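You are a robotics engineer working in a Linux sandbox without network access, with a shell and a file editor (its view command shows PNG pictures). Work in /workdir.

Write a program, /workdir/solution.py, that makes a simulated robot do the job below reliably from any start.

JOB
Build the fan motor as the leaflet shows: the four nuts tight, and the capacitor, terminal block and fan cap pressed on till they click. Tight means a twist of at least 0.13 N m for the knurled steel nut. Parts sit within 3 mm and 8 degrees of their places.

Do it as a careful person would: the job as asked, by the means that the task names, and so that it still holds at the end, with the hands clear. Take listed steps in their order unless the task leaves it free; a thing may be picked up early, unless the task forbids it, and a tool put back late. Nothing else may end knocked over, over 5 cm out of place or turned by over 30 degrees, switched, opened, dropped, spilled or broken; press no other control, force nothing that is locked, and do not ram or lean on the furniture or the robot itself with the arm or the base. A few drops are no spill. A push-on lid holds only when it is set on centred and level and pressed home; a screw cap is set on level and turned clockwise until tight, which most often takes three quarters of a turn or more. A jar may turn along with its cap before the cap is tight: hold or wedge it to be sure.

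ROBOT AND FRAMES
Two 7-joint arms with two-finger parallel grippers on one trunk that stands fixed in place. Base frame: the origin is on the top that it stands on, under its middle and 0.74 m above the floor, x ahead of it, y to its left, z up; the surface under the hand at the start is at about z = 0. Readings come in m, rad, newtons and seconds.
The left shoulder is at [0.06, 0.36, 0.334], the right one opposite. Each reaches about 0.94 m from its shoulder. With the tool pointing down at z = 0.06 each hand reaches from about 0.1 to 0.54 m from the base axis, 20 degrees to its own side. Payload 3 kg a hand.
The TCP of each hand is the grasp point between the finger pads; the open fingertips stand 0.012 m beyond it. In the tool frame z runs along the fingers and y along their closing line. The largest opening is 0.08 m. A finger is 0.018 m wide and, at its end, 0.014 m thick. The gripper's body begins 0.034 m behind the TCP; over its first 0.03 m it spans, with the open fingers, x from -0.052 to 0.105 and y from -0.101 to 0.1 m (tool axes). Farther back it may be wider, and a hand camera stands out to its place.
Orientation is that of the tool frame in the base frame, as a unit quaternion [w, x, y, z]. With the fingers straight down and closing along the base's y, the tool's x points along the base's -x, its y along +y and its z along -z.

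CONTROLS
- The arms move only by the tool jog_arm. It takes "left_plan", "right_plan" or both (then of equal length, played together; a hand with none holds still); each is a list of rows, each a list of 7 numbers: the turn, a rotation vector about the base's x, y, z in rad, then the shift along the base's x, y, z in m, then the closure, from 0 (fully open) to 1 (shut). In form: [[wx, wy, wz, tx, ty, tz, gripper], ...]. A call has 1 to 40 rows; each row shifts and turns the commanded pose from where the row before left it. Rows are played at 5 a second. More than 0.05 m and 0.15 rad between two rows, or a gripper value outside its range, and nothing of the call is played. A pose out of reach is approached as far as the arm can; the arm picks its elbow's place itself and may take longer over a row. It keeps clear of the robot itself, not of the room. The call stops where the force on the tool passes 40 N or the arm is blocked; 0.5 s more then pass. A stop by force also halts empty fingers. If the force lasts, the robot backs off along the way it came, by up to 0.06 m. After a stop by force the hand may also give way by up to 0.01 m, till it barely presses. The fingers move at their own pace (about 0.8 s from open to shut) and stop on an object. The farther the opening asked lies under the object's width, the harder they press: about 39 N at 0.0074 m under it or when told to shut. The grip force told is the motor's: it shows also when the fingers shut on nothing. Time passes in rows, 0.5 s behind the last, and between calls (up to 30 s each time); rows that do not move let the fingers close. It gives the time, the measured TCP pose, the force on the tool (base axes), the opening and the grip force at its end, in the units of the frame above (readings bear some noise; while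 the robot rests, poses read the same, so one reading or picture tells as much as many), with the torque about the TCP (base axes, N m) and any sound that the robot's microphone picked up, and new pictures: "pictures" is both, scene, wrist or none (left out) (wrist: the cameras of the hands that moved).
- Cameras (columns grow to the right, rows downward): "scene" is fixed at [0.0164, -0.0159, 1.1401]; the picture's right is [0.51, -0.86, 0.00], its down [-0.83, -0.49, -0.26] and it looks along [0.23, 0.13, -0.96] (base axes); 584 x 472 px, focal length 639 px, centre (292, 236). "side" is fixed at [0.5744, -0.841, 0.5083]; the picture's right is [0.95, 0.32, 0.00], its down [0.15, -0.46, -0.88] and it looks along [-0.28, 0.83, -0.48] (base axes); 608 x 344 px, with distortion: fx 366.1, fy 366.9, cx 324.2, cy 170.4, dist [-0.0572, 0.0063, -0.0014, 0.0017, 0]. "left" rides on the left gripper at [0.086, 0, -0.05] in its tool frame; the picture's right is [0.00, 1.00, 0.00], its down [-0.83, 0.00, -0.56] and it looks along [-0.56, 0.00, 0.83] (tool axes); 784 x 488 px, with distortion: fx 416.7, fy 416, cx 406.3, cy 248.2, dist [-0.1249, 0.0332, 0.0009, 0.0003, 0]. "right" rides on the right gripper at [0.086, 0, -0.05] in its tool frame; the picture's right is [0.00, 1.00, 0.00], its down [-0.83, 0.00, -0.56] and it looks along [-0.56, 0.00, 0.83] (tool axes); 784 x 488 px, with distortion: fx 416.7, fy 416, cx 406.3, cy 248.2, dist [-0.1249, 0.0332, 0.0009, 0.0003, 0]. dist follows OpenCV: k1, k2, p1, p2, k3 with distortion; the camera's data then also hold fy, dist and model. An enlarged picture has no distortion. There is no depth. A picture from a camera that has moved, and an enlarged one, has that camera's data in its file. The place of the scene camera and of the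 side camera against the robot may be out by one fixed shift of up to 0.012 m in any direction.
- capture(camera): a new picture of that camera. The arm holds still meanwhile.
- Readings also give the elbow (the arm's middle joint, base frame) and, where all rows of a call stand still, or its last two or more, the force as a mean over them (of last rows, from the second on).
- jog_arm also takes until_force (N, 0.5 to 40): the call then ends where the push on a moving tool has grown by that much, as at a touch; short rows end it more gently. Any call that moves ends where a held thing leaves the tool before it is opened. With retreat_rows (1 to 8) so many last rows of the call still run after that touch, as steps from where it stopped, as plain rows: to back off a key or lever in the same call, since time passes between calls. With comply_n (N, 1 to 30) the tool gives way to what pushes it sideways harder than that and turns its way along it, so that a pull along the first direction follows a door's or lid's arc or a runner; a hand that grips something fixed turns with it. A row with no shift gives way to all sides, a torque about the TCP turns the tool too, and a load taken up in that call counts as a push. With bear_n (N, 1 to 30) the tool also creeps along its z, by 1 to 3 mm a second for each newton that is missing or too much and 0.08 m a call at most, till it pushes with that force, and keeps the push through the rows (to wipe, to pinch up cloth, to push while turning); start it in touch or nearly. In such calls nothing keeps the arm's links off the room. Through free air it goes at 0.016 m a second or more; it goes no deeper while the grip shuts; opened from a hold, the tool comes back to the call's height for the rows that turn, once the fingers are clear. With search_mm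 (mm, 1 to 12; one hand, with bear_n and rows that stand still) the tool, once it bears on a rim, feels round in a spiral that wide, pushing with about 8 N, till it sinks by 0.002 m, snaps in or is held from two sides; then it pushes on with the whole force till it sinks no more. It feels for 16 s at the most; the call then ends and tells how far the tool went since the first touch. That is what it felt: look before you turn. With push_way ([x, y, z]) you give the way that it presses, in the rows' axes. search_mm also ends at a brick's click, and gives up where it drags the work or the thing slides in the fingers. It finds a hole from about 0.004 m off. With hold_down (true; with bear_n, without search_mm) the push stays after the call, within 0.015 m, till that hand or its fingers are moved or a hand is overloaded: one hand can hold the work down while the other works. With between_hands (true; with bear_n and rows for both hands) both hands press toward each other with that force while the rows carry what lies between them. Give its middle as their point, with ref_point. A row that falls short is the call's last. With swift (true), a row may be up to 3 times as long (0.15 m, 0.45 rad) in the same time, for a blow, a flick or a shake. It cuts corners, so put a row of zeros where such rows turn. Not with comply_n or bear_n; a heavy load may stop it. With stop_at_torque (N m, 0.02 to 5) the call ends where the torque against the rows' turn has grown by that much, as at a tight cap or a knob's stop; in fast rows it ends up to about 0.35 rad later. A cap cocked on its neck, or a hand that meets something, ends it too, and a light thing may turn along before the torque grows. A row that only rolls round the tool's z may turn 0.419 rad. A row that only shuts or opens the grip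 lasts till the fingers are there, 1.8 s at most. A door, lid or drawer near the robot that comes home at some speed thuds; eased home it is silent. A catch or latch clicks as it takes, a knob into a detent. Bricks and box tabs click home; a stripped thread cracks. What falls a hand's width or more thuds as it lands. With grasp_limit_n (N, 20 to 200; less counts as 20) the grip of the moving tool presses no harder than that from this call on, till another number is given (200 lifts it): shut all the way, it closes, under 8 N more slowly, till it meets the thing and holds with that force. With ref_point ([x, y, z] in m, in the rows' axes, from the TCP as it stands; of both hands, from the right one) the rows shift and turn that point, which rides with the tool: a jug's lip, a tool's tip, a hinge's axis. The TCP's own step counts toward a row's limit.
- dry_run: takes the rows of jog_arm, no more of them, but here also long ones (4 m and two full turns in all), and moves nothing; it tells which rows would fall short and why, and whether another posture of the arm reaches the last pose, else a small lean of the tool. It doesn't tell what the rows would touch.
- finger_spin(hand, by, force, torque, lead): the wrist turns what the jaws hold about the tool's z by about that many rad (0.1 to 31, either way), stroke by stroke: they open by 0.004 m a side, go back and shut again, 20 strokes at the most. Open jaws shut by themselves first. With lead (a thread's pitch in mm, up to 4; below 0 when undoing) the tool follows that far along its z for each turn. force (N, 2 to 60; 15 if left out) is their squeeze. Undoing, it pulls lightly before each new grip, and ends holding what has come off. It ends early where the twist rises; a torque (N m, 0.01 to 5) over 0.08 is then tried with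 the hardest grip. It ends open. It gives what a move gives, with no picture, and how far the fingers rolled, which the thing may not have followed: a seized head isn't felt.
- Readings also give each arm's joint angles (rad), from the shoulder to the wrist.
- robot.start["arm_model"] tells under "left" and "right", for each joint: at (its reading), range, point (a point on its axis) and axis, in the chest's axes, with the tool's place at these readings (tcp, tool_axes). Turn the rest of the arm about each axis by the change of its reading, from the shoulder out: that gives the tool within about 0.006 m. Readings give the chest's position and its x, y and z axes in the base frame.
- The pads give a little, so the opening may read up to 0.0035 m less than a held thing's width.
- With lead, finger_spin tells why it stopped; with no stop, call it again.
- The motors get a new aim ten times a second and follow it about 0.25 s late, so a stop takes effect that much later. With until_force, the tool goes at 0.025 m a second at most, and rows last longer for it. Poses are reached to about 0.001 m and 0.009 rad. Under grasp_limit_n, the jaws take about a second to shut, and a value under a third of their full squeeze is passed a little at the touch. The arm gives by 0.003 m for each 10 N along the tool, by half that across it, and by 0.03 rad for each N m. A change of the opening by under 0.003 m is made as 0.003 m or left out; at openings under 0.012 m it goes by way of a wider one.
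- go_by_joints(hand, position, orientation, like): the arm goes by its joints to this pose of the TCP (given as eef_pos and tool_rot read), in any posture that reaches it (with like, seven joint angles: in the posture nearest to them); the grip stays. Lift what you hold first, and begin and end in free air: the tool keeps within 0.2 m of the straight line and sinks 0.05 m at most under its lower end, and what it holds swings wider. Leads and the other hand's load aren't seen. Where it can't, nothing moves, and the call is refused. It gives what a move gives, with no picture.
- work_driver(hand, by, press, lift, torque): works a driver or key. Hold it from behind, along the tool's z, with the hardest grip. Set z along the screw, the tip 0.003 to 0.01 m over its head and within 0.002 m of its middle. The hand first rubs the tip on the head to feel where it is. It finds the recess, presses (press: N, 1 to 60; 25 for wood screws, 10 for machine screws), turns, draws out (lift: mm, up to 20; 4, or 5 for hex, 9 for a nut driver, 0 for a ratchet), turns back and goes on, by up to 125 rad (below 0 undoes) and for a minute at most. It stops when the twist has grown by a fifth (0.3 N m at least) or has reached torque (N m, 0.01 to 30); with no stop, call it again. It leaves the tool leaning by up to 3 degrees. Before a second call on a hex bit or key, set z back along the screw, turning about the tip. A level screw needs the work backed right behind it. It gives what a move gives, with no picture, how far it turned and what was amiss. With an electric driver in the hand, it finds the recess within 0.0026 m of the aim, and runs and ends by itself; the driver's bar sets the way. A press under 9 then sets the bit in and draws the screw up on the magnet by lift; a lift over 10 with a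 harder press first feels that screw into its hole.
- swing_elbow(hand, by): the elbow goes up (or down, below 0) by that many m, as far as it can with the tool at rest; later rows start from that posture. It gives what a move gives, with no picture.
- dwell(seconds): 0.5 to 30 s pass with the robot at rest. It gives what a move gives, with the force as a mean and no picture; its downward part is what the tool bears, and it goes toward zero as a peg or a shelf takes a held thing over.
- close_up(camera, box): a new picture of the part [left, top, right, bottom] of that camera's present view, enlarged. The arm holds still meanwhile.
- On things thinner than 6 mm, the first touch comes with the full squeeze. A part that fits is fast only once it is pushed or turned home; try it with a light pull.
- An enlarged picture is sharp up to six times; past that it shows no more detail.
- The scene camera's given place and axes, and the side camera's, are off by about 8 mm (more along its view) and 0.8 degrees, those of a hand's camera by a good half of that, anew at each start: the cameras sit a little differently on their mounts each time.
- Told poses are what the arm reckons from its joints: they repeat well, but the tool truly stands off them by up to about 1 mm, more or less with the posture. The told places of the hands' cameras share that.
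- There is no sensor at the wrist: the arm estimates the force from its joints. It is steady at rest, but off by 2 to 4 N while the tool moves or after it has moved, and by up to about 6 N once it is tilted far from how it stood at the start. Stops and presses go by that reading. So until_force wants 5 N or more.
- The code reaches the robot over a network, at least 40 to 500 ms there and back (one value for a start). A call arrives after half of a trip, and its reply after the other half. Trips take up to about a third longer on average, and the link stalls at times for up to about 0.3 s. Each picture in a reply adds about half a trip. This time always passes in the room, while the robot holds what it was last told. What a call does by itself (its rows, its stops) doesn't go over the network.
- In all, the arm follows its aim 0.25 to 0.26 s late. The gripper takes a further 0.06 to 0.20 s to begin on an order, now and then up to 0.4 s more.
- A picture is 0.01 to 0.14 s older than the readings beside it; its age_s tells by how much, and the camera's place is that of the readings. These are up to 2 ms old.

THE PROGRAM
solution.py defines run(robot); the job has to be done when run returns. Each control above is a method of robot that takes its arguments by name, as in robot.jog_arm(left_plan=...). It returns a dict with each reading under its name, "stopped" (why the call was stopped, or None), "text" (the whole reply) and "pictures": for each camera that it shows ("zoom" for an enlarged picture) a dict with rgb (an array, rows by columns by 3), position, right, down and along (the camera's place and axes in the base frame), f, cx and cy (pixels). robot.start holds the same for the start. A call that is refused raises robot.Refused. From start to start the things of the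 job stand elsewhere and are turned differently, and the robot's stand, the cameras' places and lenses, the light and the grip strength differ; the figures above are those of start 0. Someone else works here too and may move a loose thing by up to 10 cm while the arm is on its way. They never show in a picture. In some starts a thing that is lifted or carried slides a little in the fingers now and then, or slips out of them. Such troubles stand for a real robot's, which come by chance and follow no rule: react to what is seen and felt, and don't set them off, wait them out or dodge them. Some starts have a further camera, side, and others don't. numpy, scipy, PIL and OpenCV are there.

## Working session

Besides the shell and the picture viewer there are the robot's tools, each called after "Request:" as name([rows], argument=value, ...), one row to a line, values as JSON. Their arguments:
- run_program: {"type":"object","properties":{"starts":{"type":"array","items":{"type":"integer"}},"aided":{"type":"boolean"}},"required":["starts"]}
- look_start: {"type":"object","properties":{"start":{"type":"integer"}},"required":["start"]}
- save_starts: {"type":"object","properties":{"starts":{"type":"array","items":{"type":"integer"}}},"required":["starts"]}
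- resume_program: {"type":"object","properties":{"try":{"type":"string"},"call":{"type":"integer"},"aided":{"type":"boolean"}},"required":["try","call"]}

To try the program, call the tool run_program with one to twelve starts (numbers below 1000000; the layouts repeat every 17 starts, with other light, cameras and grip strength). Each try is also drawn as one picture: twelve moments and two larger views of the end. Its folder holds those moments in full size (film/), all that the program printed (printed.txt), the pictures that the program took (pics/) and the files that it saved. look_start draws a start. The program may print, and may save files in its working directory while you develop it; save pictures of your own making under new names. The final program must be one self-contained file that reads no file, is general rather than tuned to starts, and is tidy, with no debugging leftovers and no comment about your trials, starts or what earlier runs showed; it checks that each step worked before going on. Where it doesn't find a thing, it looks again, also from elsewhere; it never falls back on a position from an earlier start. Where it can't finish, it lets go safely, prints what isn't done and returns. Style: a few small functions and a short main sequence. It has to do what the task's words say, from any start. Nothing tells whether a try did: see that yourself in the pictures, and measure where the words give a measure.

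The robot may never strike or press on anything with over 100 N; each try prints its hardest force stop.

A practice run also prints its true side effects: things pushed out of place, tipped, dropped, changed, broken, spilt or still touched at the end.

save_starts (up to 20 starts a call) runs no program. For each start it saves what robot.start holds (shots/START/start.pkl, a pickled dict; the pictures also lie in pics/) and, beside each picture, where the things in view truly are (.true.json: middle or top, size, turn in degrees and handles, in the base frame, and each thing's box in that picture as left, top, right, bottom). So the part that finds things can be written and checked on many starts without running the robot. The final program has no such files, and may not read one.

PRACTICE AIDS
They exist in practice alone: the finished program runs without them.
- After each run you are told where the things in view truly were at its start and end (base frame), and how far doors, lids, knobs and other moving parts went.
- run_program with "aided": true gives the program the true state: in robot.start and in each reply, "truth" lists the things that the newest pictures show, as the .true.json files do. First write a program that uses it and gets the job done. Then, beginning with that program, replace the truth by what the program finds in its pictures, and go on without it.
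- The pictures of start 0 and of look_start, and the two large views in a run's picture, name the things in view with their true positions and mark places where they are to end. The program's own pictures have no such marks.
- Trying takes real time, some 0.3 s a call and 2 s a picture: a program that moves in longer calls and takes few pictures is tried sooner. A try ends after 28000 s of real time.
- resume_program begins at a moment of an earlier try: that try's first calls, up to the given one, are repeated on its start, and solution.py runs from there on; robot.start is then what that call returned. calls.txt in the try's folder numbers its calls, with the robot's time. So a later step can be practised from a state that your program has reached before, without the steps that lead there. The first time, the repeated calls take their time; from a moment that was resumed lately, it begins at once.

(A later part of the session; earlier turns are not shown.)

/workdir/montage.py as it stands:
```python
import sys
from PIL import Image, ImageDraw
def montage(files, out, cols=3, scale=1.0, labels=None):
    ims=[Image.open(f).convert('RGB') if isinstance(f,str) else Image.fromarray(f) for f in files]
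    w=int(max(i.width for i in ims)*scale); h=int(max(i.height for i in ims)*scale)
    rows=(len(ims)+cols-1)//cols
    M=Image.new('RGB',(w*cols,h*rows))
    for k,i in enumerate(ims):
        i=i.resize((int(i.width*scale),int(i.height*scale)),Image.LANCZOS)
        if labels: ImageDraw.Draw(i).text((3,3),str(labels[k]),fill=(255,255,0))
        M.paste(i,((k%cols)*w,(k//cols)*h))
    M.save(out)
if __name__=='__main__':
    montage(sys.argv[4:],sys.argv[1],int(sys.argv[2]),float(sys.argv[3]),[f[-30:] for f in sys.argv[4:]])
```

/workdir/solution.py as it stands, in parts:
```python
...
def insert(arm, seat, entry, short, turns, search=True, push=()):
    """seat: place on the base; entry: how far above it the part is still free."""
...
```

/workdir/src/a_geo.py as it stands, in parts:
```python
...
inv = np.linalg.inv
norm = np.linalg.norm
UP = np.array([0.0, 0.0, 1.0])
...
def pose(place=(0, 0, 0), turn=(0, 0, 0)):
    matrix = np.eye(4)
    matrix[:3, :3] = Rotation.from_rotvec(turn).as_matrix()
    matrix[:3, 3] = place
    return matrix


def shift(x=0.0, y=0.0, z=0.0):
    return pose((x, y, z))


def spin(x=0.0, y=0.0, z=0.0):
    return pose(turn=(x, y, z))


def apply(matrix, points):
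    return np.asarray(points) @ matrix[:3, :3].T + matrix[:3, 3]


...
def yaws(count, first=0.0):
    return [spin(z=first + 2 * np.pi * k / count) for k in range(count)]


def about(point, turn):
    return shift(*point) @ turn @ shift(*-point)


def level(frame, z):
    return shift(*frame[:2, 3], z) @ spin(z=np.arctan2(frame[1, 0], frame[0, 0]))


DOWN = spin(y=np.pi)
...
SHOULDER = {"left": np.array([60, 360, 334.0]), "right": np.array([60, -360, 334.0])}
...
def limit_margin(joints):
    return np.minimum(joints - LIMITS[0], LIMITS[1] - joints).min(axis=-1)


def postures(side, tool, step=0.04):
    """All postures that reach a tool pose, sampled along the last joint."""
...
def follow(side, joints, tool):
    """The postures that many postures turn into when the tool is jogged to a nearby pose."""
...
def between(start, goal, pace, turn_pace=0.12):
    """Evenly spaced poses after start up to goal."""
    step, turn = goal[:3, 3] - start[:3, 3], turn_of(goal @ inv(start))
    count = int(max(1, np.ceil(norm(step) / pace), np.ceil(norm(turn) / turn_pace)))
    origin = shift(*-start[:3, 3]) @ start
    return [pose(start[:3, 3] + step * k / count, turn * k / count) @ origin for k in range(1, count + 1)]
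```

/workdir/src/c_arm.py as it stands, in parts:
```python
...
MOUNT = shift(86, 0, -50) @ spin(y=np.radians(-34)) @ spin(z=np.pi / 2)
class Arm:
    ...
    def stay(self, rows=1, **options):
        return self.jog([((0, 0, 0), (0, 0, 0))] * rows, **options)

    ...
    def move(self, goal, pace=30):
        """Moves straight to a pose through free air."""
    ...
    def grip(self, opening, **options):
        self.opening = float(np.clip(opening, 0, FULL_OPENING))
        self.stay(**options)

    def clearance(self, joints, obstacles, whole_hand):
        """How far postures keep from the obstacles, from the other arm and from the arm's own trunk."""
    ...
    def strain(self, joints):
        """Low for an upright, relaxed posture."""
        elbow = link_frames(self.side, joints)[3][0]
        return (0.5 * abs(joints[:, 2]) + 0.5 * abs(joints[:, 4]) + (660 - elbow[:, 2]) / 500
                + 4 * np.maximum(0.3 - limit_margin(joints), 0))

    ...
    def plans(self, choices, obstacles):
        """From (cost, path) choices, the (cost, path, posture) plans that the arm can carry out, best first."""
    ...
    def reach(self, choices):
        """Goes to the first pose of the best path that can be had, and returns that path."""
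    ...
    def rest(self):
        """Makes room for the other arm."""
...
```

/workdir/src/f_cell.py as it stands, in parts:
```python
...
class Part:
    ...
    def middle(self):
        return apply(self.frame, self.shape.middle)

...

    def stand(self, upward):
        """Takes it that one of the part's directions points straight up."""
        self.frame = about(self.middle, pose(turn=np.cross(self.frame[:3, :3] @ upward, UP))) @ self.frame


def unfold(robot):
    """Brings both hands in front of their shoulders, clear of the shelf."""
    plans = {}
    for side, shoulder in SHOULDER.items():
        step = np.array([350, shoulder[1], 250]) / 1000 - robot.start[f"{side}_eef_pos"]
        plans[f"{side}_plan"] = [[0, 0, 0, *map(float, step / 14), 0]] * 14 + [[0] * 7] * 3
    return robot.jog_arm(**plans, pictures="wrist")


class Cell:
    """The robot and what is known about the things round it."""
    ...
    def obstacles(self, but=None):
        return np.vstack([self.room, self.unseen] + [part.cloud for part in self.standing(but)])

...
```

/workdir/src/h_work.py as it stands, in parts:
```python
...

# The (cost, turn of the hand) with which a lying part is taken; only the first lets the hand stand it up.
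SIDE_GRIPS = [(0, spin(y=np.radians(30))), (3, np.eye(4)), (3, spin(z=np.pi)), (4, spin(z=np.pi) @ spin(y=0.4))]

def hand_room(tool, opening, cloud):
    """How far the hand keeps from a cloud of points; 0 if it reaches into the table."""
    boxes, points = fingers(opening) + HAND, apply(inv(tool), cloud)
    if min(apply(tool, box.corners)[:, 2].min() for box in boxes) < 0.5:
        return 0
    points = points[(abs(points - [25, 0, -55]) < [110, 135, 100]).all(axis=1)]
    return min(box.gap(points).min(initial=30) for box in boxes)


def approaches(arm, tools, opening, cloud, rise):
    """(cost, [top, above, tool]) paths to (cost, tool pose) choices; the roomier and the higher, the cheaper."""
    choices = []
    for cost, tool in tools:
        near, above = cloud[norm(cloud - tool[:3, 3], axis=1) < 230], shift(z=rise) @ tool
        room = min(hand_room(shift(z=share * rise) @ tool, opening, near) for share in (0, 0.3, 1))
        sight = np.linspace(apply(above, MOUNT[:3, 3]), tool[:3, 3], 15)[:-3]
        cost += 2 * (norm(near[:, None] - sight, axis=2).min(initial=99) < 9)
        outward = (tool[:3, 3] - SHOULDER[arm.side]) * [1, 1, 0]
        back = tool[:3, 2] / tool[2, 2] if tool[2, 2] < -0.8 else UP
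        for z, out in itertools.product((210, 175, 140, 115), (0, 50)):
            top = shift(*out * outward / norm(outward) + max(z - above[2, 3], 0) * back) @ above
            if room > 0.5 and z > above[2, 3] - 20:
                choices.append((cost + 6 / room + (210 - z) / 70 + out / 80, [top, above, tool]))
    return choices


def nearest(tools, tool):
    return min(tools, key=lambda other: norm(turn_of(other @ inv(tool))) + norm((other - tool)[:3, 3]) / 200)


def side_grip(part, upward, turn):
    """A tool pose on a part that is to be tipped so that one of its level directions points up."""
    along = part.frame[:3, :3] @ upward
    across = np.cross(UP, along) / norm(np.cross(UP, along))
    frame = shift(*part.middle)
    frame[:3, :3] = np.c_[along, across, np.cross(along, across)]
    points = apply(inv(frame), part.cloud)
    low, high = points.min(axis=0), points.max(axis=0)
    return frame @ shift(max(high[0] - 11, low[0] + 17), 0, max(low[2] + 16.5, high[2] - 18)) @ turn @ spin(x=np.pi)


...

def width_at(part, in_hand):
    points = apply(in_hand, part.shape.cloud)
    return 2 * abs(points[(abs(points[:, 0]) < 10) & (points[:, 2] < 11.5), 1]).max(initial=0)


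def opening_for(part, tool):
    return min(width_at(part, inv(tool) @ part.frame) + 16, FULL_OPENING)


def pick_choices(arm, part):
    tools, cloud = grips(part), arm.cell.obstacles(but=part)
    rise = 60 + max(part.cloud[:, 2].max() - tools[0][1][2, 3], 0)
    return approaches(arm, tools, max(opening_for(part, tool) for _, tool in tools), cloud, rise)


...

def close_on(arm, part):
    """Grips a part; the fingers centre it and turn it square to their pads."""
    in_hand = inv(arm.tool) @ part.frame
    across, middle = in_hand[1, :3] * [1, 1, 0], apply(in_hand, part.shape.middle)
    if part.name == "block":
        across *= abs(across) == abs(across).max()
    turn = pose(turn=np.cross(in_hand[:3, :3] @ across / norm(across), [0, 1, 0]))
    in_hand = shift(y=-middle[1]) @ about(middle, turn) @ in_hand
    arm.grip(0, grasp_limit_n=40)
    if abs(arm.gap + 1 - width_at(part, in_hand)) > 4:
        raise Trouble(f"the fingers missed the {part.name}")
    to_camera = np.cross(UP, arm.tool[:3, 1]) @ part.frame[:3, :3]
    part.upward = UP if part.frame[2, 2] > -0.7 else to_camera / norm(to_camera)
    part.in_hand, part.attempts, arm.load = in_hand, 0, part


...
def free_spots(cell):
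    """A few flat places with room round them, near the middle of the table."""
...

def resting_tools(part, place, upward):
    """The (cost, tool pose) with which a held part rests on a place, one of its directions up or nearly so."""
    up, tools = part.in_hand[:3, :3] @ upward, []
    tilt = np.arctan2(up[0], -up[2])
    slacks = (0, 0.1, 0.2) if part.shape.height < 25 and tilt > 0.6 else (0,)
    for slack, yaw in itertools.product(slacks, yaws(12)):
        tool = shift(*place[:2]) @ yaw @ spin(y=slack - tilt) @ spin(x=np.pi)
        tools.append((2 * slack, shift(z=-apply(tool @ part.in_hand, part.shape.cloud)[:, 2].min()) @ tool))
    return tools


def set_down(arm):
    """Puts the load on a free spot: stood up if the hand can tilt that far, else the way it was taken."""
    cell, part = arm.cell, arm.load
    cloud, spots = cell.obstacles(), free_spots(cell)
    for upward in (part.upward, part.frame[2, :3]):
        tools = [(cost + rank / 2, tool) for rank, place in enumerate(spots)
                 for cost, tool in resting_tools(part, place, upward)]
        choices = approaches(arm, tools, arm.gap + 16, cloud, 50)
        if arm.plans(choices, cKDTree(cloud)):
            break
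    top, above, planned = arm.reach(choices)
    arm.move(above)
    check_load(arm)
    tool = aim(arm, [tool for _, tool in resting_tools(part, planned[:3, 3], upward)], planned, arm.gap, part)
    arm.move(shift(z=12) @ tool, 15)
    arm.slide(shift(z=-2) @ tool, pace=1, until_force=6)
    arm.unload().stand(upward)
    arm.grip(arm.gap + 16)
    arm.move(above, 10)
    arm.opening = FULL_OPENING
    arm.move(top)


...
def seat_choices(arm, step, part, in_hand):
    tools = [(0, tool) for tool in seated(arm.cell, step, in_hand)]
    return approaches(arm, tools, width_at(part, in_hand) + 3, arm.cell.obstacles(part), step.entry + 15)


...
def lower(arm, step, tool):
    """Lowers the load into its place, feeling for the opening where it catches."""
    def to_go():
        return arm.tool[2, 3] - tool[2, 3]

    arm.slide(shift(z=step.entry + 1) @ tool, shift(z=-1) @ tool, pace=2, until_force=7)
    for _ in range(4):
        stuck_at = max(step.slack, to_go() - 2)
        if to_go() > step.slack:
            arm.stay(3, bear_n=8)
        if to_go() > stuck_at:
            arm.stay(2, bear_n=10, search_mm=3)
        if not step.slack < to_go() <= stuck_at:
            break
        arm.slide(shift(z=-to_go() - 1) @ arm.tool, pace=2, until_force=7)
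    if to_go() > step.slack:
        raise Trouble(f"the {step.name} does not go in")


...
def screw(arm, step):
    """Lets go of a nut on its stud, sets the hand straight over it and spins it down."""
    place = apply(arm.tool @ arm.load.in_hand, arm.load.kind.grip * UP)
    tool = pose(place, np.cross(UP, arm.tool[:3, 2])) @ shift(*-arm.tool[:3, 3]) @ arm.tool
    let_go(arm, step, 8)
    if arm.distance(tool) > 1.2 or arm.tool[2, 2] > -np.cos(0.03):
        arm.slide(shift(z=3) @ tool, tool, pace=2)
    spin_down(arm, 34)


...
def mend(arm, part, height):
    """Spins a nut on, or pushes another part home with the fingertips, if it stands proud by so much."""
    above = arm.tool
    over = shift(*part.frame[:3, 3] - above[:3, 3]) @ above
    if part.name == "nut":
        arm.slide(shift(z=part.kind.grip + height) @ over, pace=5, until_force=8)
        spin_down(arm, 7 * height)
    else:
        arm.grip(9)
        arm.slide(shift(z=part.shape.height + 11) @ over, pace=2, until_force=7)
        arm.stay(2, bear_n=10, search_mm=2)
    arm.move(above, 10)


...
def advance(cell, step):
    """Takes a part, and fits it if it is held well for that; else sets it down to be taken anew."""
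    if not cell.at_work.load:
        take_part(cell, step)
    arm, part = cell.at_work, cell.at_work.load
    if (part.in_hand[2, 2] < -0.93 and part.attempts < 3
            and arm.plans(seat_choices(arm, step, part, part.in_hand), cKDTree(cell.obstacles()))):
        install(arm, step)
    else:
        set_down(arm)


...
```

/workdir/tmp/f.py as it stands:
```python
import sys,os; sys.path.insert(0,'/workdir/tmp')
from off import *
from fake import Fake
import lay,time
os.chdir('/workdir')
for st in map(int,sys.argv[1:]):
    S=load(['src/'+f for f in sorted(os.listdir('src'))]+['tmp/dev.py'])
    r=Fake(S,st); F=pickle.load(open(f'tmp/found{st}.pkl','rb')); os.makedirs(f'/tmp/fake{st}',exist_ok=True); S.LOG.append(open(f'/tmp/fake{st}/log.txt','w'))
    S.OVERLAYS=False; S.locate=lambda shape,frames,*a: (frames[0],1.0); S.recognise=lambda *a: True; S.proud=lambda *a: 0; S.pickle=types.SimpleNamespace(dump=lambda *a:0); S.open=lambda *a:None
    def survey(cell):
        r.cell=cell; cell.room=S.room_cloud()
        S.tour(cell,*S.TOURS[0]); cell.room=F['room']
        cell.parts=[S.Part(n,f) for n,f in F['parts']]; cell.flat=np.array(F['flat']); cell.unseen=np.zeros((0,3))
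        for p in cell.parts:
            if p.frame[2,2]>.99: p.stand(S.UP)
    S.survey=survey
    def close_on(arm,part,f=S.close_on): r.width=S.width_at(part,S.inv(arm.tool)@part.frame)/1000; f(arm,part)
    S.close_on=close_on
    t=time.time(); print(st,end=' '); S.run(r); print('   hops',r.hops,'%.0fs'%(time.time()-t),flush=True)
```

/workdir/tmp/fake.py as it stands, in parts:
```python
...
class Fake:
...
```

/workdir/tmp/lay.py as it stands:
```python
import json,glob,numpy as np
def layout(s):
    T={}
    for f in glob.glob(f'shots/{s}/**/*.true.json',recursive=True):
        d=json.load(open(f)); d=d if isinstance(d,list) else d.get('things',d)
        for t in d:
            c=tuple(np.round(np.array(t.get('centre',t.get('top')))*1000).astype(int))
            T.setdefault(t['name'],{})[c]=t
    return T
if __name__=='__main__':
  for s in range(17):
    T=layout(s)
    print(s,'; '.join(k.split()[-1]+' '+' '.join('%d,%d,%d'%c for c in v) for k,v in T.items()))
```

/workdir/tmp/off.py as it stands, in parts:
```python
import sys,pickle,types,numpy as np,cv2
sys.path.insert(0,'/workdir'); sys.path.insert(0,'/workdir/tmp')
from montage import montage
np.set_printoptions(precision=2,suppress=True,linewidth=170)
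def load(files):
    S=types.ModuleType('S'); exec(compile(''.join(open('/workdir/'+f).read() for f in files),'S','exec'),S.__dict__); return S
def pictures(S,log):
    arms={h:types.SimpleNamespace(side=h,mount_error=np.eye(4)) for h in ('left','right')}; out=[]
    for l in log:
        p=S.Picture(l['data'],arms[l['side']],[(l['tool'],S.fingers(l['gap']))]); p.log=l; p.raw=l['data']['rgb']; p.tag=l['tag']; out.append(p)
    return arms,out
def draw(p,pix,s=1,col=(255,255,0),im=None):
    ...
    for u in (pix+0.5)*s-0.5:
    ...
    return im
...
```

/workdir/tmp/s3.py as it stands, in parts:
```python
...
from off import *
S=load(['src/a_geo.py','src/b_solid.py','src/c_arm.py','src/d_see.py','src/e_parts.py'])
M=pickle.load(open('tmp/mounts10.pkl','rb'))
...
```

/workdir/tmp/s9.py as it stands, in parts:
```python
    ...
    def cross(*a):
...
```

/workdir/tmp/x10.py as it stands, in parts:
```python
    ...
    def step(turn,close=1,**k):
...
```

```bash
cd /workdir; (OMP_NUM_THREADS=1 timeout 570 python3 tmp/f.py 5 12 0 1 3 > tmp/a.txt 2>&1 &) ; OMP_NUM_THREADS=1 timeout 570 python3 tmp/f.py 7 15 4 9 13 > tmp/b.txt 2>&1; sleep 5; cat tmp/a.txt tmp/b.txt
```

```text
5 Stopped: the sleeve is out of reach. Not fitted: sleeve, shield, bearing, nut, nut, nut, nut, block, capacitor, fan, cap.
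calls 177 cpu 63 | 145: the sleeve is out of reach; 147: the sleeve is out of reach; 149: the sleeve is out of reach; 151: the sleeve is out of reach; 153: the sleeve is out of reach; 155: the sleeve is out of reach; 157: the sleeve is out of reach; 159: the sleeve is out of reach; 161: the sleeve is out of reach; 163: the sleeve is out of reach; 165: the sleeve is out of reach; 167: the sleeve is out of reach; 169: the sleeve is out of reach; 171: the sleeve is out of reach; 173: the sleeve is out of reach
   hops 40 67s
12 Stopped: the rotor is out of reach. Not fitted: rotor, sleeve, sleeve, sleeve, sleeve, shield, bearing, nut, nut, nut, nut, block, capacitor, fan, cap.
calls 89 cpu 115 | 57: the rotor is out of reach; 59: the rotor is out of reach; 61: the rotor is out of reach; 63: the rotor is out of reach; 65: the rotor is out of reach; 67: the rotor is out of reach; 69: the rotor is out of reach; 71: the rotor is out of reach; 73: the rotor is out of reach; 75: the rotor is out of reach; 77: the rotor is out of reach; 79: the rotor is out of reach; 81: the rotor is out of reach; 83: the rotor is out of reach; 85: the rotor is out of reach
   hops 20 56s
0 Stopped: the rotor is out of reach. Not fitted: rotor, sleeve, sleeve, sleeve, sleeve, shield, bearing, nut, nut, nut, nut, block, capacitor, fan, cap.
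calls 92 cpu 157 | 60: the rotor is out of reach; 62: the rotor is out of reach; 64: the rotor is out of reach; 66: the rotor is out of reach; 68: the rotor is out of reach; 70: the rotor is out of reach; 72: the rotor is out of reach; 74: the rotor is out of reach; 76: the rotor is out of reach; 78: the rotor is out of reach; 80: the rotor is out of reach; 82: the rotor is out of reach; 84: the rotor is out of reach; 86: the rotor is out of reach; 88: the rotor is out of reach
   hops 23 46s
1 Stopped: the sleeve is out of reach. Not fitted: sleeve, sleeve, sleeve, shield, bearing, nut, nut, nut, nut, block, capacitor, fan, cap.
calls 136 cpu 236 | 104: the sleeve is out of reach; 106: the sleeve is out of reach; 108: the sleeve is out of reach; 110: the sleeve is out of reach; 112: the sleeve is out of reach; 114: the sleeve is out of reach; 116: the sleeve is out of reach; 118: the sleeve is out of reach; 120: the sleeve is out of reach; 122: the sleeve is out of reach; 124: the sleeve is out of reach; 126: the sleeve is out of reach; 128: the sleeve is out of reach; 130: the sleeve is out of reach; 132: the sleeve is out of reach
   hops 33 85s
3 Stopped: the rotor is out of reach. Not fitted: rotor, sleeve, sleeve, sleeve, sleeve, shield, bearing, nut, nut, nut, nut, block, capacitor, fan, cap.
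calls 93 cpu 296 | 61: the rotor is out of reach; 63: the rotor is out of reach; 65: the rotor is out of reach; 67: the rotor is out of reach; 69: the rotor is out of reach; 71: the rotor is out of reach; 73: the rotor is out of reach; 75: the rotor is out of reach; 77: the rotor is out of reach; 79: the rotor is out of reach; 81: the rotor is out of reach; 83: the rotor is out of reach; 85: the rotor is out of reach; 87: the rotor is out of reach; 89: the rotor is out of reach
   hops 24 67s
7 Stopped: the nut is out of reach. Not fitted: nut, nut, nut, block, capacitor, fan, cap.
While standing clear: out of the left arm's reach.
calls 272 cpu 180 | 242: the nut is out of reach; 244: the nut is out of reach; 246: the nut is out of reach; 248: the nut is out of reach; 250: the nut is out of reach; 252: the nut is out of reach; 254: the nut is out of reach; 256: the nut is out of reach; 258: the nut is out of reach; 260: the nut is out of reach; 262: the nut is out of reach; 264: the nut is out of reach; 266: the nut is out of reach; 268: the nut is out of reach; 270: the nut is out of reach
   hops 60 197s
15 Stopped: the rotor is out of reach. Not fitted: rotor, sleeve, sleeve, sleeve, sleeve, shield, bearing, nut, nut, nut, nut, block, capacitor, fan, cap.
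calls 92 cpu 230 | 60: the rotor is out of reach; 62: the rotor is out of reach; 64: the rotor is out of reach; 66: the rotor is out of reach; 68: the rotor is out of reach; 70: the rotor is out of reach; 72: the rotor is out of reach; 74: the rotor is out of reach; 76: the rotor is out of reach; 78: the rotor is out of reach; 80: the rotor is out of reach; 82: the rotor is out of reach; 84: the rotor is out of reach; 86: the rotor is out of reach; 88: the rotor is out of reach
   hops 23 55s
4 Stopped: the sleeve is out of reach. Not fitted: sleeve, sleeve, sleeve, shield, bearing, nut, nut, nut, nut, block, capacitor, fan, cap.
calls 179 cpu 322 | 147: the sleeve is out of reach; 149: the sleeve is out of reach; 151: the sleeve is out of reach; 153: the sleeve is out of reach; 155: the sleeve is out of reach; 157: the sleeve is out of reach; 159: the sleeve is out of reach; 161: the sleeve is out of reach; 163: the sleeve is out of reach; 165: the sleeve is out of reach; 167: the sleeve is out of reach; 169: the sleeve is out of reach; 171: the sleeve is out of reach; 173: the sleeve is out of reach; 175: the sleeve is out of reach
   hops 61 97s
9 Stopped: the stator is out of reach. Not fitted: stator, rotor, sleeve, sleeve, sleeve, sleeve, shield, bearing, nut, nut, nut, nut, block, capacitor, fan, cap.
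calls 75 cpu 359 | 43: the stator is out of reach; 45: the stator is out of reach; 47: the stator is out of reach; 49: the stator is out of reach; 51: the stator is out of reach; 53: the stator is out of reach; 55: the stator is out of reach; 57: the stator is out of reach; 59: the stator is out of reach; 61: the stator is out of reach; 63: the stator is out of reach; 65: the stator is out of reach; 67: the stator is out of reach; 69: the stator is out of reach; 71: the stator is out of reach
   hops 23 39s
13 Stopped: the block could not be brought to its place. Not fitted: block, capacitor, fan, cap.
calls 565 cpu 495 | 561: the block could not be brought to its place
   hops 106 139s
```

```bash
cd /workdir; cat > tmp/g.py <<'EOF'
import sys,os; sys.path.insert(0,'/workdir/tmp')
from off import *
from fake import Fake
from collections import Counter
S=load(['src/'+f for f in sorted(os.listdir('src'))])
def make(st):
    r=Fake(S,st); F=pickle.load(open(f'tmp/found{st}.pkl','rb')); cell=S.Cell(r); cell.room=F['room']
    cell.parts=[S.Part(n,f) for n,f in F['parts']]; cell.flat=np.array(F['flat']); cell.unseen=np.zeros((0,3))
    for p in cell.parts:
        if p.frame[2,2]>.99: p.stand(S.UP)
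    for a in cell.arms: cell.at_work=None; a.rest()
    return r,cell
def why(arm,path,tree):
    first=S.postures(arm.side,path[0],0.02); first=first[S.limit_margin(first)>0.09]
    if not len(first): return 'noIK'
    first=first[np.argsort(arm.strain(first))[:48:2]]; c=arm.clearance(first,tree,True)
    if not (c>10).any(): return 'topclear'
    j=first[c>10]
    for tool in [path[0]]+[t for a,b in zip(path,path[1:]) for t in S.between(a,b,40,.3)]:
        j,ok=S.follow(arm.side,j,tool); lim=S.limit_margin(j)>.03; cl=arm.clearance(j,tree,False)>8
        if not (ok&lim).any(): return 'follow'
        if not (ok&lim&cl).any(): return 'lowclear'
        j=j[ok&lim&cl]
    return 'ok'
if __name__=='__main__':
  for st in map(int,sys.argv[1:]):
    r,cell=make(st); tree=S.cKDTree(cell.obstacles())
    for p in cell.parts:
        if p.name in('base','stand'): continue
        ch={a.side:S.pick_choices(a,p) for a in cell.arms}
        pl={a.side:a.plans(ch[a.side],tree)[:1] for a in cell.arms}
        best=min([x[0][0] for x in pl.values() if x],default=99)
        if best>3.5: print(st,p.name,p.middle.round(),'%.1f'%best,*[(a.side,len(ch[a.side]),dict(Counter(why(a,c[1],tree) for c in ch[a.side]))) for a in cell.arms],flush=True)
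EOF
(OMP_NUM_THREADS=1 timeout 570 python3 tmp/g.py 5 12 0 1 3 > tmp/a.txt 2>&1 &) ; OMP_NUM_THREADS=1 timeout 570 python3 tmp/g.py 7 15 4 9 13 > tmp/b.txt 2>&1; sleep 10; cat tmp/a.txt tmp/b.txt; grep -E "PICK|SET|set down|TROUBLE" /tmp/fake13/log.txt | tail -8 | cut -c1-250; grep -E "PICK|INSTALL|TROUBLE" /tmp/fake7/log.txt | sed -n 19,26p | cut -c1-250
```

```text
5 bearing [299. 293.  16.] 4.6 ('left', 80, {'noIK': 30, 'follow': 29, 'ok': 10, 'topclear': 11}) ('right', 80, {'topclear': 80})
5 sleeve [221. 348.  33.] 99.0 ('left', 56, {'noIK': 49, 'lowclear': 7}) ('right', 56, {'topclear': 56})
5 block [109. -92.   8.] 99.0 ('left', 0, {}) ('right', 0, {})
5 nut [ 214. -361.   19.] 99.0 ('left', 40, {'topclear': 40}) ('right', 40, {'noIK': 30, 'follow': 5, 'lowclear': 5})
5 capacitor [ 103. -171.   11.] 99.0 ('left', 8, {'topclear': 8}) ('right', 8, {'lowclear': 1, 'topclear': 4, 'noIK': 3})
12 sleeve [269. 434.  33.] 4.7 ('left', 192, {'noIK': 144, 'ok': 24, 'follow': 24}) ('right', 192, {'noIK': 192})
12 sleeve [270. 374.  34.] 4.7 ('left', 192, {'noIK': 129, 'ok': 24, 'follow': 39}) ('right', 192, {'topclear': 96, 'noIK': 96})
12 block [207.  53.   6.] 3.8 ('left', 16, {'ok': 16}) ('right', 16, {'ok': 16})
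12 nut [ 264. -260.   11.] 4.6 ('left', 192, {'topclear': 192}) ('right', 192, {'noIK': 120, 'topclear': 24, 'ok': 48})
12 capacitor [231. 135.  12.] 5.0 ('left', 16, {'ok': 6, 'lowclear': 6, 'follow': 4}) ('right', 16, {'ok': 16})
12 rotor [ 80. 224.  50.] 99.0 ('left', 0, {}) ('right', 0, {})
0 fan [ 338. -405.    7.] 3.5 ('left', 192, {'noIK': 192}) ('right', 192, {'topclear': 24, 'follow': 81, 'noIK': 48, 'lowclear': 3, 'ok': 36})
0 bearing [334. 371.  15.] 4.2 ('left', 128, {'topclear': 10, 'follow': 34, 'noIK': 38, 'ok': 45, 'lowclear': 1}) ('right', 128, {'topclear': 64, 'noIK': 64})
0 sleeve [254. 358.  33.] 5.0 ('left', 192, {'noIK': 120, 'follow': 43, 'ok': 29}) ('right', 192, {'topclear': 188, 'noIK': 4})
0 sleeve [252. 418.  32.] 4.9 ('left', 192, {'noIK': 120, 'follow': 48, 'ok': 24}) ('right', 192, {'topclear': 92, 'noIK': 100})
0 capacitor [  94. -129.   13.] 5.0 ('left', 24, {'topclear': 18, 'ok': 6}) ('right', 24, {'noIK': 16, 'topclear': 3, 'ok': 5})
0 rotor [266. 526.  51.] 99.0 ('left', 96, {'noIK': 48, 'topclear': 48}) ('right', 96, {'noIK': 96})
1 fan [ 334. -412.    6.] 3.6 ('left', 192, {'noIK': 192}) ('right', 192, {'topclear': 42, 'follow': 54, 'noIK': 48, 'ok': 48})
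1 bearing [285. 337.  16.] 4.7 ('left', 80, {'noIK': 50, 'topclear': 10, 'ok': 20}) ('right', 80, {'topclear': 80})
1 sleeve [200. 273.  34.] 99.0 ('left', 40, {'noIK': 25, 'follow': 5, 'topclear': 5, 'lowclear': 5}) ('right', 40, {'topclear': 40})
1 sleeve [204. 333.  34.] 99.0 ('left', 40, {'noIK': 30, 'follow': 5, 'lowclear': 5}) ('right', 40, {'topclear': 40})
1 sleeve [209. 392.  41.] 99.0 ('left', 56, {'noIK': 42, 'lowclear': 14}) ('right', 56, {'topclear': 28, 'noIK': 28})
1 nut [ 215. -310.   10.] 99.0 ('left', 56, {'topclear': 56}) ('right', 56, {'noIK': 49, 'lowclear': 7})
1 nut [  60. -210.    8.] 99.0 ('left', 32, {'topclear': 32}) ('right', 32, {'noIK': 24, 'lowclear': 8})
1 nut [ 177. -272.   11.] 99.0 ('left', 40, {'topclear': 40}) ('right', 40, {'noIK': 30, 'lowclear': 10})
1 capacitor [129.   5.  12.] 9.1 ('left', 8, {'ok': 6, 'topclear': 2}) ('right', 8, {'ok': 7, 'topclear': 1})
3 shield [ 233. -343.   12.] 99.0 ('left', 32, {'topclear': 32}) ('right', 32, {'noIK': 20, 'lowclear': 8, 'topclear': 4})
3 bearing [349. 386.  16.] 4.4 ('left', 80, {'topclear': 30, 'follow': 28, 'ok': 14, 'lowclear': 8}) ('right', 80, {'topclear': 40, 'noIK': 40})
3 sleeve [269. 435.  35.] 4.7 ('left', 192, {'noIK': 144, 'ok': 24, 'follow': 24}) ('right', 192, {'noIK': 192})
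3 sleeve [269. 375.  34.] 4.8 ('left', 192, {'noIK': 129, 'ok': 24, 'follow': 39}) ('right', 192, {'topclear': 96, 'noIK': 96})
3 block [185.  51.   7.] 3.7 ('left', 24, {'ok': 18, 'lowclear': 6}) ('right', 24, {'ok': 23, 'lowclear': 1})
3 nut [  99. -177.    7.] 99.0 ('left', 88, {'topclear': 88}) ('right', 88, {'noIK': 55, 'follow': 33})
7 fan [ 231. -576.    8.] 3.6 ('left', 192, {'noIK': 192}) ('right', 192, {'ok': 77, 'follow': 58, 'noIK': 48, 'topclear': 7, 'lowclear': 2})
7 sleeve [270. 235.  33.] 4.7 ('left', 192, {'noIK': 72, 'follow': 77, 'ok': 23, 'topclear': 20}) ('right', 192, {'topclear': 192})
7 cap [ 175. -378.   19.] 99.0 ('left', 0, {}) ('right', 0, {})
7 block [  94. -151.    8.] 4.6 ('left', 24, {'ok': 6, 'topclear': 18}) ('right', 24, {'noIK': 13, 'follow': 1, 'ok': 2, 'lowclear': 1, 'topclear': 7})
7 nut [ 271. -454.   14.] 4.6 ('left', 192, {'noIK': 192}) ('right', 192, {'noIK': 120, 'follow': 15, 'ok': 47, 'topclear': 10})
7 nut [ 275. -369.   12.] 4.6 ('left', 192, {'topclear': 96, 'noIK': 96}) ('right', 192, {'noIK': 144, 'ok': 47, 'follow': 1})
7 nut [ 117. -226.    7.] 99.0 ('left', 32, {'topclear': 32}) ('right', 32, {'noIK': 24, 'lowclear': 8})
7 capacitor [ 128. -495.   15.] 99.0 ('left', 0, {}) ('right', 0, {})
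15 bearing [338. 413.  15.] 4.0 ('left', 112, {'topclear': 14, 'follow': 39, 'noIK': 28, 'ok': 29, 'lowclear': 2}) ('right', 112, {'noIK': 112})
15 sleeve [263. 471.  34.] 4.8 ('left', 192, {'noIK': 144, 'topclear': 12, 'ok': 24, 'follow': 12}) ('right', 192, {'noIK': 192})
15 sleeve [251. 351.  32.] 5.0 ('left', 160, {'noIK': 100, 'follow': 24, 'ok': 36}) ('right', 160, {'topclear': 156, 'noIK': 4})
15 sleeve [257. 411.  34.] 4.8 ('left', 192, {'noIK': 120, 'follow': 48, 'ok': 24}) ('right', 192, {'topclear': 92, 'noIK': 100})
15 nut [ 264. -261.   12.] 4.7 ('left', 144, {'topclear': 144}) ('right', 144, {'noIK': 90, 'topclear': 18, 'ok': 36})
15 capacitor [ 403. -242.   19.] 5.2 ('left', 8, {'ok': 6, 'topclear': 2}) ('right', 8, {'ok': 6, 'topclear': 2})
15 rotor [608. 357.  54.] 99.0 ('left', 0, {}) ('right', 0, {})
4 fan [ 258. -379.    8.] 5.0 ('left', 192, {'topclear': 96, 'noIK': 96}) ('right', 192, {'noIK': 120, 'follow': 40, 'ok': 22, 'lowclear': 10})
4 bearing [285. 383.   8.] 4.7 ('left', 72, {'noIK': 45, 'topclear': 9, 'ok': 18}) ('right', 72, {'topclear': 36, 'noIK': 36})
4 sleeve [211. 250.  34.] 5.6 ('left', 104, {'noIK': 65, 'follow': 26, 'ok': 13}) ('right', 104, {'topclear': 104})
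4 sleeve [209. 310.  33.] 99.0 ('left', 40, {'noIK': 30, 'lowclear': 10}) ('right', 40, {'topclear': 40})
4 sleeve [206. 428.  40.] 99.0 ('left', 56, {'noIK': 48, 'lowclear': 8}) ('right', 56, {'topclear': 28, 'noIK': 28})
4 sleeve [206. 370.  31.] 99.0 ('left', 40, {'noIK': 30, 'lowclear': 8, 'follow': 2}) ('right', 40, {'topclear': 40})
4 block [120. 123.  10.] 5.9 ('left', 8, {'noIK': 3, 'topclear': 5}) ('right', 8, {'topclear': 6, 'ok': 2})
4 nut [ 177. -221.    8.] 99.0 ('left', 88, {'topclear': 88}) ('right', 88, {'noIK': 55, 'lowclear': 6, 'topclear': 11, 'follow': 16})
9 bearing [299. 335.  16.] 4.6 ('left', 112, {'noIK': 42, 'topclear': 42, 'ok': 27, 'follow': 1}) ('right', 112, {'topclear': 112})
9 stator [ 34. 177.  21.] 13.7 ('left', 56, {'noIK': 35, 'follow': 7, 'topclear': 12, 'lowclear': 2}) ('right', 56, {'topclear': 55, 'ok': 1})
9 sleeve [219. 325.  33.] 99.0 ('left', 56, {'noIK': 49, 'lowclear': 7}) ('right', 56, {'topclear': 56})
9 sleeve [220. 385.  41.] 99.0 ('left', 64, {'noIK': 56, 'lowclear': 8}) ('right', 64, {'topclear': 32, 'noIK': 32})
9 nut [ 272. -326.    9.] 4.7 ('left', 192, {'topclear': 192}) ('right', 192, {'noIK': 144, 'ok': 47, 'follow': 1})
9 nut [ 217. -315.   18.] 99.0 ('left', 40, {'topclear': 40}) ('right', 40, {'noIK': 35, 'lowclear': 5})
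9 capacitor [ 72. -79.  12.] 9.8 ('left', 8, {'topclear': 7, 'ok': 1}) ('right', 8, {'ok': 4, 'follow': 2, 'topclear': 2})
13 fan [ 298. -476.    8.] 3.7 ('left', 192, {'noIK': 192}) ('right', 192, {'noIK': 72, 'follow': 40, 'ok': 78, 'lowclear': 2})
13 bearing [330. 313.  16.] 4.3 ('left', 128, {'noIK': 42, 'follow': 40, 'ok': 40, 'topclear': 6}) ('right', 128, {'topclear': 128})
13 sleeve [249. 311.  33.] 5.0 ('left', 192, {'noIK': 120, 'follow': 48, 'ok': 24}) ('right', 192, {'topclear': 192})
13 sleeve [255. 371.  33.] 5.0 ('left', 192, {'noIK': 120, 'follow': 46, 'ok': 19, 'topclear': 7}) ('right', 192, {'topclear': 138, 'noIK': 54})
13 block [ 372. -125.    9.] 4.6 ('left', 24, {'ok': 20, 'lowclear': 4}) ('right', 24, {'ok': 24})
13 nut [ 265. -361.   12.] 4.9 ('left', 112, {'topclear': 108, 'noIK': 4}) ('right', 112, {'noIK': 70, 'follow': 22, 'ok': 20})
13 capacitor [ 316. -338.   18.] 5.7 ('left', 32, {'topclear': 18, 'ok': 10, 'noIK': 4}) ('right', 32, {'noIK': 14, 'topclear': 6, 'ok': 12})
[527 0s cpu490]   set down [198.2  -33.92   6.27] [-0.    1.   -0.09]
[528 0s cpu491] PICK right block [198.2  -33.92   6.27] top [215.7  -23.82 210.  ] tool [  205.     -30.      14.69   790.26 -2949.35    36.02] [ 1.11 -0.3   0.01  2.73  0.08  0.79  0.54]
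[536 0s cpu491] SET right
[544 0s cpu492]   set down [198.2  -33.92   6.27] [-0.    1.   -0.09]
[545 0s cpu493] PICK right block [198.2  -33.92   6.27] top [215.7  -23.82 210.  ] tool [  205.     -30.      14.69   790.26 -2949.35    36.02] [ 1.11 -0.3   0.01  2.73  0.08  0.79  0.54]
[553 0s cpu493] SET right
[561 0s cpu495]   set down [198.2  -33.92   6.27] [-0.    1.   -0.09]
[561 0s cpu495] TROUBLE the block could not be brought to its place in <module> run run build
[178 0s cpu61] PICK right shield [ 440.47 -473.98   14.65] top [ 440.47 -473.98  210.  ] tool [ 440.47 -473.98   25.15   79.52 3140.59   -0.  ] [-0.29 -0.25 -0.    2.7  -0.    0.69 -0.24]
[186 0s cpu61] INSTALL right shield (-35, 0, 68)
[199 0s cpu67] PICK left bearing [350.18 185.05  15.48] top [350.18 185.05 210.  ] tool [  350.18   185.05    27.48  -410.06 -3114.72     0.  ] [ 0.18 -0.48  0.41  2.87  0.28  0.73  0.08]
[207 0s cpu68] INSTALL left bearing (-35, 0, 79)
[219 0s cpu80] PICK left nut [ 246.04 -130.2     6.23] top [ 246.04 -130.2   210.  ] tool [  246.04  -130.2     17.23  -410.01 -3114.72    -0.  ] [ 1.27  0.1  -0.06  2.29  0.01  0.75  0.94]
[227 0s cpu81] INSTALL left nut (-69, -34, 73)
[242 0s cpu88] TROUBLE out of the left arm's reach in advance take_part call_on rest reach
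[242 0s cpu89] TROUBLE out of the left arm's reach in advance take_part call_on rest reach
```

```bash
cd /workdir; python3 - <<'EOF'
def sub(p,old,new):
    s=open(p).read(); assert old in s,(p,old); open(p,'w').write(s.replace(old,new))
def between(p,a,b,new):
    s=open(p).read(); i=s.index(a); j=s.index(b,i); open(p,'w').write(s[:i]+new+s[j:])
sub('src/a_geo.py','''def level(frame, z):''','''def swing(way, goal):
    """The shortest turn that takes one direction to another."""
    axis = np.cross(way, goal)
    return pose(turn=axis * np.arctan2(norm(axis), np.dot(way, goal)) / (norm(axis) + 1e-12))


def level(frame, z):''')
between('src/f_cell.py','    def stand(self','def unfold','''    def face(self, direction):
        """Of the part's own directions in which it has a face or its round side, the nearest one."""
        if abs(direction[2]) > 0.7:
            return np.sign(direction[2]) * UP
        across = direction * [1, 1, 0]
        if self.name == "block":
            across *= abs(across) == abs(across).max()
        return across / norm(across)

    def stand(self, upward):
        """Takes it that one of the part's own directions points straight up."""
        self.frame = about(self.middle, swing(self.frame[:3, :3] @ upward, UP)) @ self.frame


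''')
p='src/h_work.py'
between(p,"# The (cost, turn of the hand)","def hand_room",'''LEANS = (0.35, -0.35, -0.52, 0.6, 0.8)   # of the hand round its closing line; above 0 the camera rises
TIPPING = -0.52                          # the lean with which a lying part is taken to be stood up


''')
between(p,"def approaches(","def nearest(",'''def approaches(arm, tools, opening, cloud, rise):
    """(cost, [top, above, tool]) paths to (cost, tool pose) choices; the roomier and the higher, the cheaper."""
    choices, obstacles = [], cKDTree(cloud)
    for cost, tool in tools:
        joints = postures(arm.side, tool, 0.06)
        if not len(joints) or arm.clearance(joints, obstacles, False).max() < 8:
            continue
        near, above = cloud[obstacles.query_ball_point(tool[:3, 3], 230)], shift(z=rise) @ tool
        room = min(hand_room(shift(z=share * rise) @ tool, opening, near) for share in (0, 0.3, 1))
        sight = np.linspace(apply(above, MOUNT[:3, 3]), tool[:3, 3], 15)[:-3]
        cost += 2 * (obstacles.query(sight)[0].min() < 9)
        outward = (tool[:3, 3] - SHOULDER[arm.side]) * [1, 1, 0]
        back = tool[:3, 2] / tool[2, 2] if tool[2, 2] < -0.64 else UP
        for z, out in itertools.product((210, 175, 140, 115), (0, 50)):
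            top = shift(*out * outward / norm(outward) + max(z - above[2, 3], 0) * back) @ above
            if room > 0.5 and z > above[2, 3] - 20:
                choices.append((cost + 6 / room + (210 - z) / 70 + out / 80, [top, above, tool]))
    return choices


''')
between(p,"def side_grip(","def width_at(",'''def straight(tool):
    return about(tool[:3, 3], swing(tool[:3, 2], -UP)) @ tool


def leaning(tool, lean):
    """A straight grip made to lean, the lower corners of the fingertips taking the place of their middles."""
    return tool @ shift(z=12) @ spin(y=lean) @ shift(9 * np.sign(lean), 0, -12)


def side_grip(part, along, lean):
    """A tool pose on a part that does not stand, the camera being on the side of one of the part's directions."""
    along = part.frame[:3, :3] @ along
    across = np.cross(UP, along) / norm(np.cross(UP, along))
    frame = shift(*part.middle)
    frame[:3, :3] = np.c_[along, across, np.cross(along, across)]
    points = apply(inv(frame), part.cloud)
    low, high = points.min(axis=0), points.max(axis=0)
    place = max(high[0] - 11, low[0] + 17) if lean == TIPPING else -8 * lean
    return frame @ shift(place, 0, max(max(low[2], -frame[2, 3]) + 17, high[2] - 18)) @ spin(y=-lean) @ spin(x=np.pi)


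def grips(part):
    """The (cost, tool pose) of the ways to take a part."""
    if part.frame[2, 2] > 0.7:
        tools = [part.frame @ shift(z=part.kind.grip) @ facing @ DOWN for facing in part.kind.facings]
        return [(0, tool) for tool in tools] + [(2.5 + 2 * abs(lean), leaning(tool, lean))
                                                for tool in tools[::1 + len(tools) // 24] for lean in LEANS]
    upward = part.face(part.frame[2, :3])
    first = UP if not upward[2] else np.array([1.0, 0, 0])
    sides = [first, -first, np.cross(first, upward), np.cross(upward, first)]
    return [(0 if lean == TIPPING and (side is first or upward[2]) else 6 + 2 * abs(lean) + (rank > 1),
             side_grip(part, side, lean)) for rank, side in enumerate(sides) for lean in (0, *LEANS)]


''')
between(p,"def close_on(","    arm.grip(0, grasp",'''def close_on(arm, part):
    """Grips a part; the fingers centre it and turn it square to their pads."""
    in_hand = inv(arm.tool) @ part.frame
    across, middle = in_hand[:3, :3] @ part.face(in_hand[1, :3]), apply(in_hand, part.shape.middle)
    in_hand = shift(y=-middle[1]) @ about(middle, swing(across, (0, 1, 0))) @ in_hand
''')
sub(p,'''    to_camera = np.cross(UP, arm.tool[:3, 1]) @ part.frame[:3, :3]
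    part.upward = UP if part.frame[2, 2] > -0.7 else to_camera / norm(to_camera)
''','''    part.upward = UP if part.frame[2, 2] > -0.7 else part.face(np.cross(UP, arm.tool[:3, 1]) @ part.frame[:3, :3])
''')
sub(p,'''    return approaches(arm, tools, max(opening_for(part, tool) for _, tool in tools), cloud, rise)''','''    return approaches(arm, tools, lambda tool: opening_for(part, tool), cloud, rise)''')
sub(p,'''hand_room(shift(z=share * rise) @ tool, opening, near)''','''hand_room(shift(z=share * rise) @ tool, opening(tool), near)''')
sub(p,'''approaches(arm, tools, arm.gap + 16, cloud, 50)''','''approaches(arm, tools, lambda tool: arm.gap + 16, cloud, 50)''')
sub(p,'''    return approaches(arm, tools, width_at(part, in_hand) + 3, arm.cell.obstacles(part), step.entry + 15)''','''    opening = width_at(part, in_hand) + 3
    return approaches(arm, tools, lambda tool: opening, arm.cell.obstacles(part), step.entry + 15)''')
between(p,"def resting_tools(","    top, above, planned = arm.reach(choices)",'''def resting_tools(part, place, upward):
    """The (cost, tool pose) with which a held part rests on a place, one of its directions up or nearly so."""
    up, tools = part.in_hand[:3, :3] @ upward, []
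    tilt = np.arctan2(up[0], -up[2])
    slacks = (0, 0.1, 0.2) if part.shape.height < 25 and tilt > 0.6 else (0,)
    for slack, yaw in itertools.product(slacks if abs(up[1]) < 0.3 else (), yaws(12)):
        tool = shift(*place[:2]) @ yaw @ spin(y=slack - tilt) @ spin(x=np.pi)
        tools.append((2 * slack, shift(z=-apply(tool @ part.in_hand, part.shape.cloud)[:, 2].min()) @ tool))
    return tools


def next_grip_cost(part, tool, upward, cloud):
    """High where a part that is set down lying leaves the hand no room to stand it up."""
    if upward[2]:
        return 0
    tipping = side_grip(Part(part.name, shift(z=1) @ tool @ part.in_hand), UP, TIPPING)
    return 15 / max(hand_room(tipping, 45, cloud), 1)


def set_down(arm):
    """Puts the load on a free spot: stood up if the hand can tilt that far, else the way it was taken."""
    cell, part = arm.cell, arm.load
    cloud, spots = cell.obstacles(), free_spots(cell)
    for upward in (part.upward, part.face(part.frame[2, :3])):
        tools = [(cost + rank / 2 + next_grip_cost(part, tool, upward, cloud), tool)
                 for rank, place in enumerate(spots) for cost, tool in resting_tools(part, place, upward)]
        choices = approaches(arm, tools, lambda tool: arm.gap + 16, cloud, 50)
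        if arm.plans(choices, cKDTree(cloud)):
            break
''')
sub(p,"arm.stay(3, bear_n=8)","arm.stay(3, bear_n=8, push_way=[0, 0, -1])")
sub(p,"arm.stay(2, bear_n=10, search_mm=3)","arm.stay(2, bear_n=10, search_mm=3, push_way=[0, 0, -1])")
sub(p,'''    tool = pose(place, np.cross(UP, arm.tool[:3, 2])) @ shift(*-arm.tool[:3, 3]) @ arm.tool
''','''    tool = shift(*place - arm.tool[:3, 3]) @ straight(arm.tool)
''')
sub(p,'''    above = arm.tool
    over = shift(*part.frame[:3, 3] - above[:3, 3]) @ above
''','''    over = shift(*part.frame[:3, 3] - arm.tool[:3, 3]) @ straight(arm.tool)
    above = shift(z=arm.tool[2, 3] - over[2, 3]) @ over
    arm.move(above)
''')
sub(p,'''    if (part.in_hand[2, 2] < -0.93 and part.attempts < 3
''','''    if (-part.in_hand[2, 2] > np.cos(0.85 if step.finish is let_go else 0.2) and part.attempts < 3
''')
sub('tmp/g.py',"best>3.5","best>6")
EOF
(OMP_NUM_THREADS=1 timeout 570 python3 tmp/g.py 5 12 0 1 3 > tmp/a.txt 2>&1 &) ; time OMP_NUM_THREADS=1 timeout 570 python3 tmp/g.py 7 15 4 9 13 > tmp/b.txt 2>&1; sleep 20; cat tmp/a.txt tmp/b.txt
```

```text
5 block [109. -92.   8.] 8.6 ('left', 40, {'lowclear': 1, 'ok': 9, 'topclear': 29, 'noIK': 1}) ('right', 40, {'noIK': 12, 'follow': 2, 'lowclear': 3, 'topclear': 8, 'ok': 15})
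5 capacitor [ 103. -171.   11.] 9.2 ('left', 72, {'topclear': 35, 'ok': 37}) ('right', 80, {'lowclear': 3, 'topclear': 9, 'noIK': 26, 'follow': 17, 'ok': 25})
12 block [207.  53.   6.] 6.7 ('left', 112, {'ok': 92, 'follow': 12, 'lowclear': 2, 'topclear': 4, 'noIK': 2}) ('right', 120, {'ok': 96, 'topclear': 24})
12 capacitor [231. 135.  12.] 7.9 ('left', 72, {'lowclear': 6, 'follow': 8, 'noIK': 21, 'ok': 36, 'topclear': 1}) ('right', 72, {'ok': 44, 'topclear': 28})
0 capacitor [  94. -129.   13.] 7.6 ('left', 88, {'ok': 11, 'topclear': 77}) ('right', 88, {'noIK': 40, 'topclear': 29, 'ok': 12, 'lowclear': 7})
1 capacitor [129.   5.  12.] 7.9 ('left', 48, {'ok': 47, 'topclear': 1}) ('right', 48, {'ok': 43, 'noIK': 3, 'lowclear': 1, 'topclear': 1})
3 block [185.  51.   7.] 6.6 ('left', 80, {'ok': 77, 'noIK': 2, 'follow': 1}) ('right', 80, {'ok': 80})
7 cap [ 175. -378.   19.] 10.3 ('left', 16, {'lowclear': 11, 'topclear': 5}) ('right', 48, {'follow': 30, 'ok': 2, 'topclear': 4, 'noIK': 11, 'lowclear': 1})
7 block [  94. -151.    8.] 7.7 ('left', 56, {'ok': 16, 'topclear': 40}) ('right', 56, {'noIK': 35, 'follow': 2, 'ok': 1, 'topclear': 12, 'lowclear': 6})
7 capacitor [ 128. -495.   15.] 9.6 ('left', 0, {}) ('right', 80, {'noIK': 28, 'follow': 29, 'lowclear': 1, 'ok': 11, 'topclear': 11})
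15 block [260. -24.   6.] 6.5 ('left', 168, {'ok': 154, 'topclear': 4, 'lowclear': 3, 'follow': 7}) ('right', 168, {'ok': 148, 'follow': 6, 'lowclear': 7, 'topclear': 7})
15 capacitor [ 403. -242.   19.] 7.7 ('left', 96, {'topclear': 59, 'ok': 37}) ('right', 104, {'ok': 82, 'topclear': 10, 'lowclear': 1, 'follow': 11})
9 capacitor [ 72. -79.  12.] 9.9 ('left', 24, {'topclear': 22, 'lowclear': 1, 'ok': 1}) ('right', 24, {'noIK': 8, 'topclear': 8, 'follow': 3, 'ok': 3, 'lowclear': 2})
13 block [ 372. -125.    9.] 6.9 ('left', 144, {'ok': 132, 'topclear': 7, 'lowclear': 3, 'noIK': 2}) ('right', 144, {'ok': 141, 'lowclear': 1, 'follow': 2})
13 capacitor [ 316. -338.   18.] 7.9 ('left', 112, {'topclear': 36, 'ok': 58, 'noIK': 18}) ('right', 120, {'noIK': 24, 'follow': 27, 'lowclear': 5, 'topclear': 9, 'ok': 55})
real	5m31.082s
user	5m26.481s
sys	0m1.042s
```

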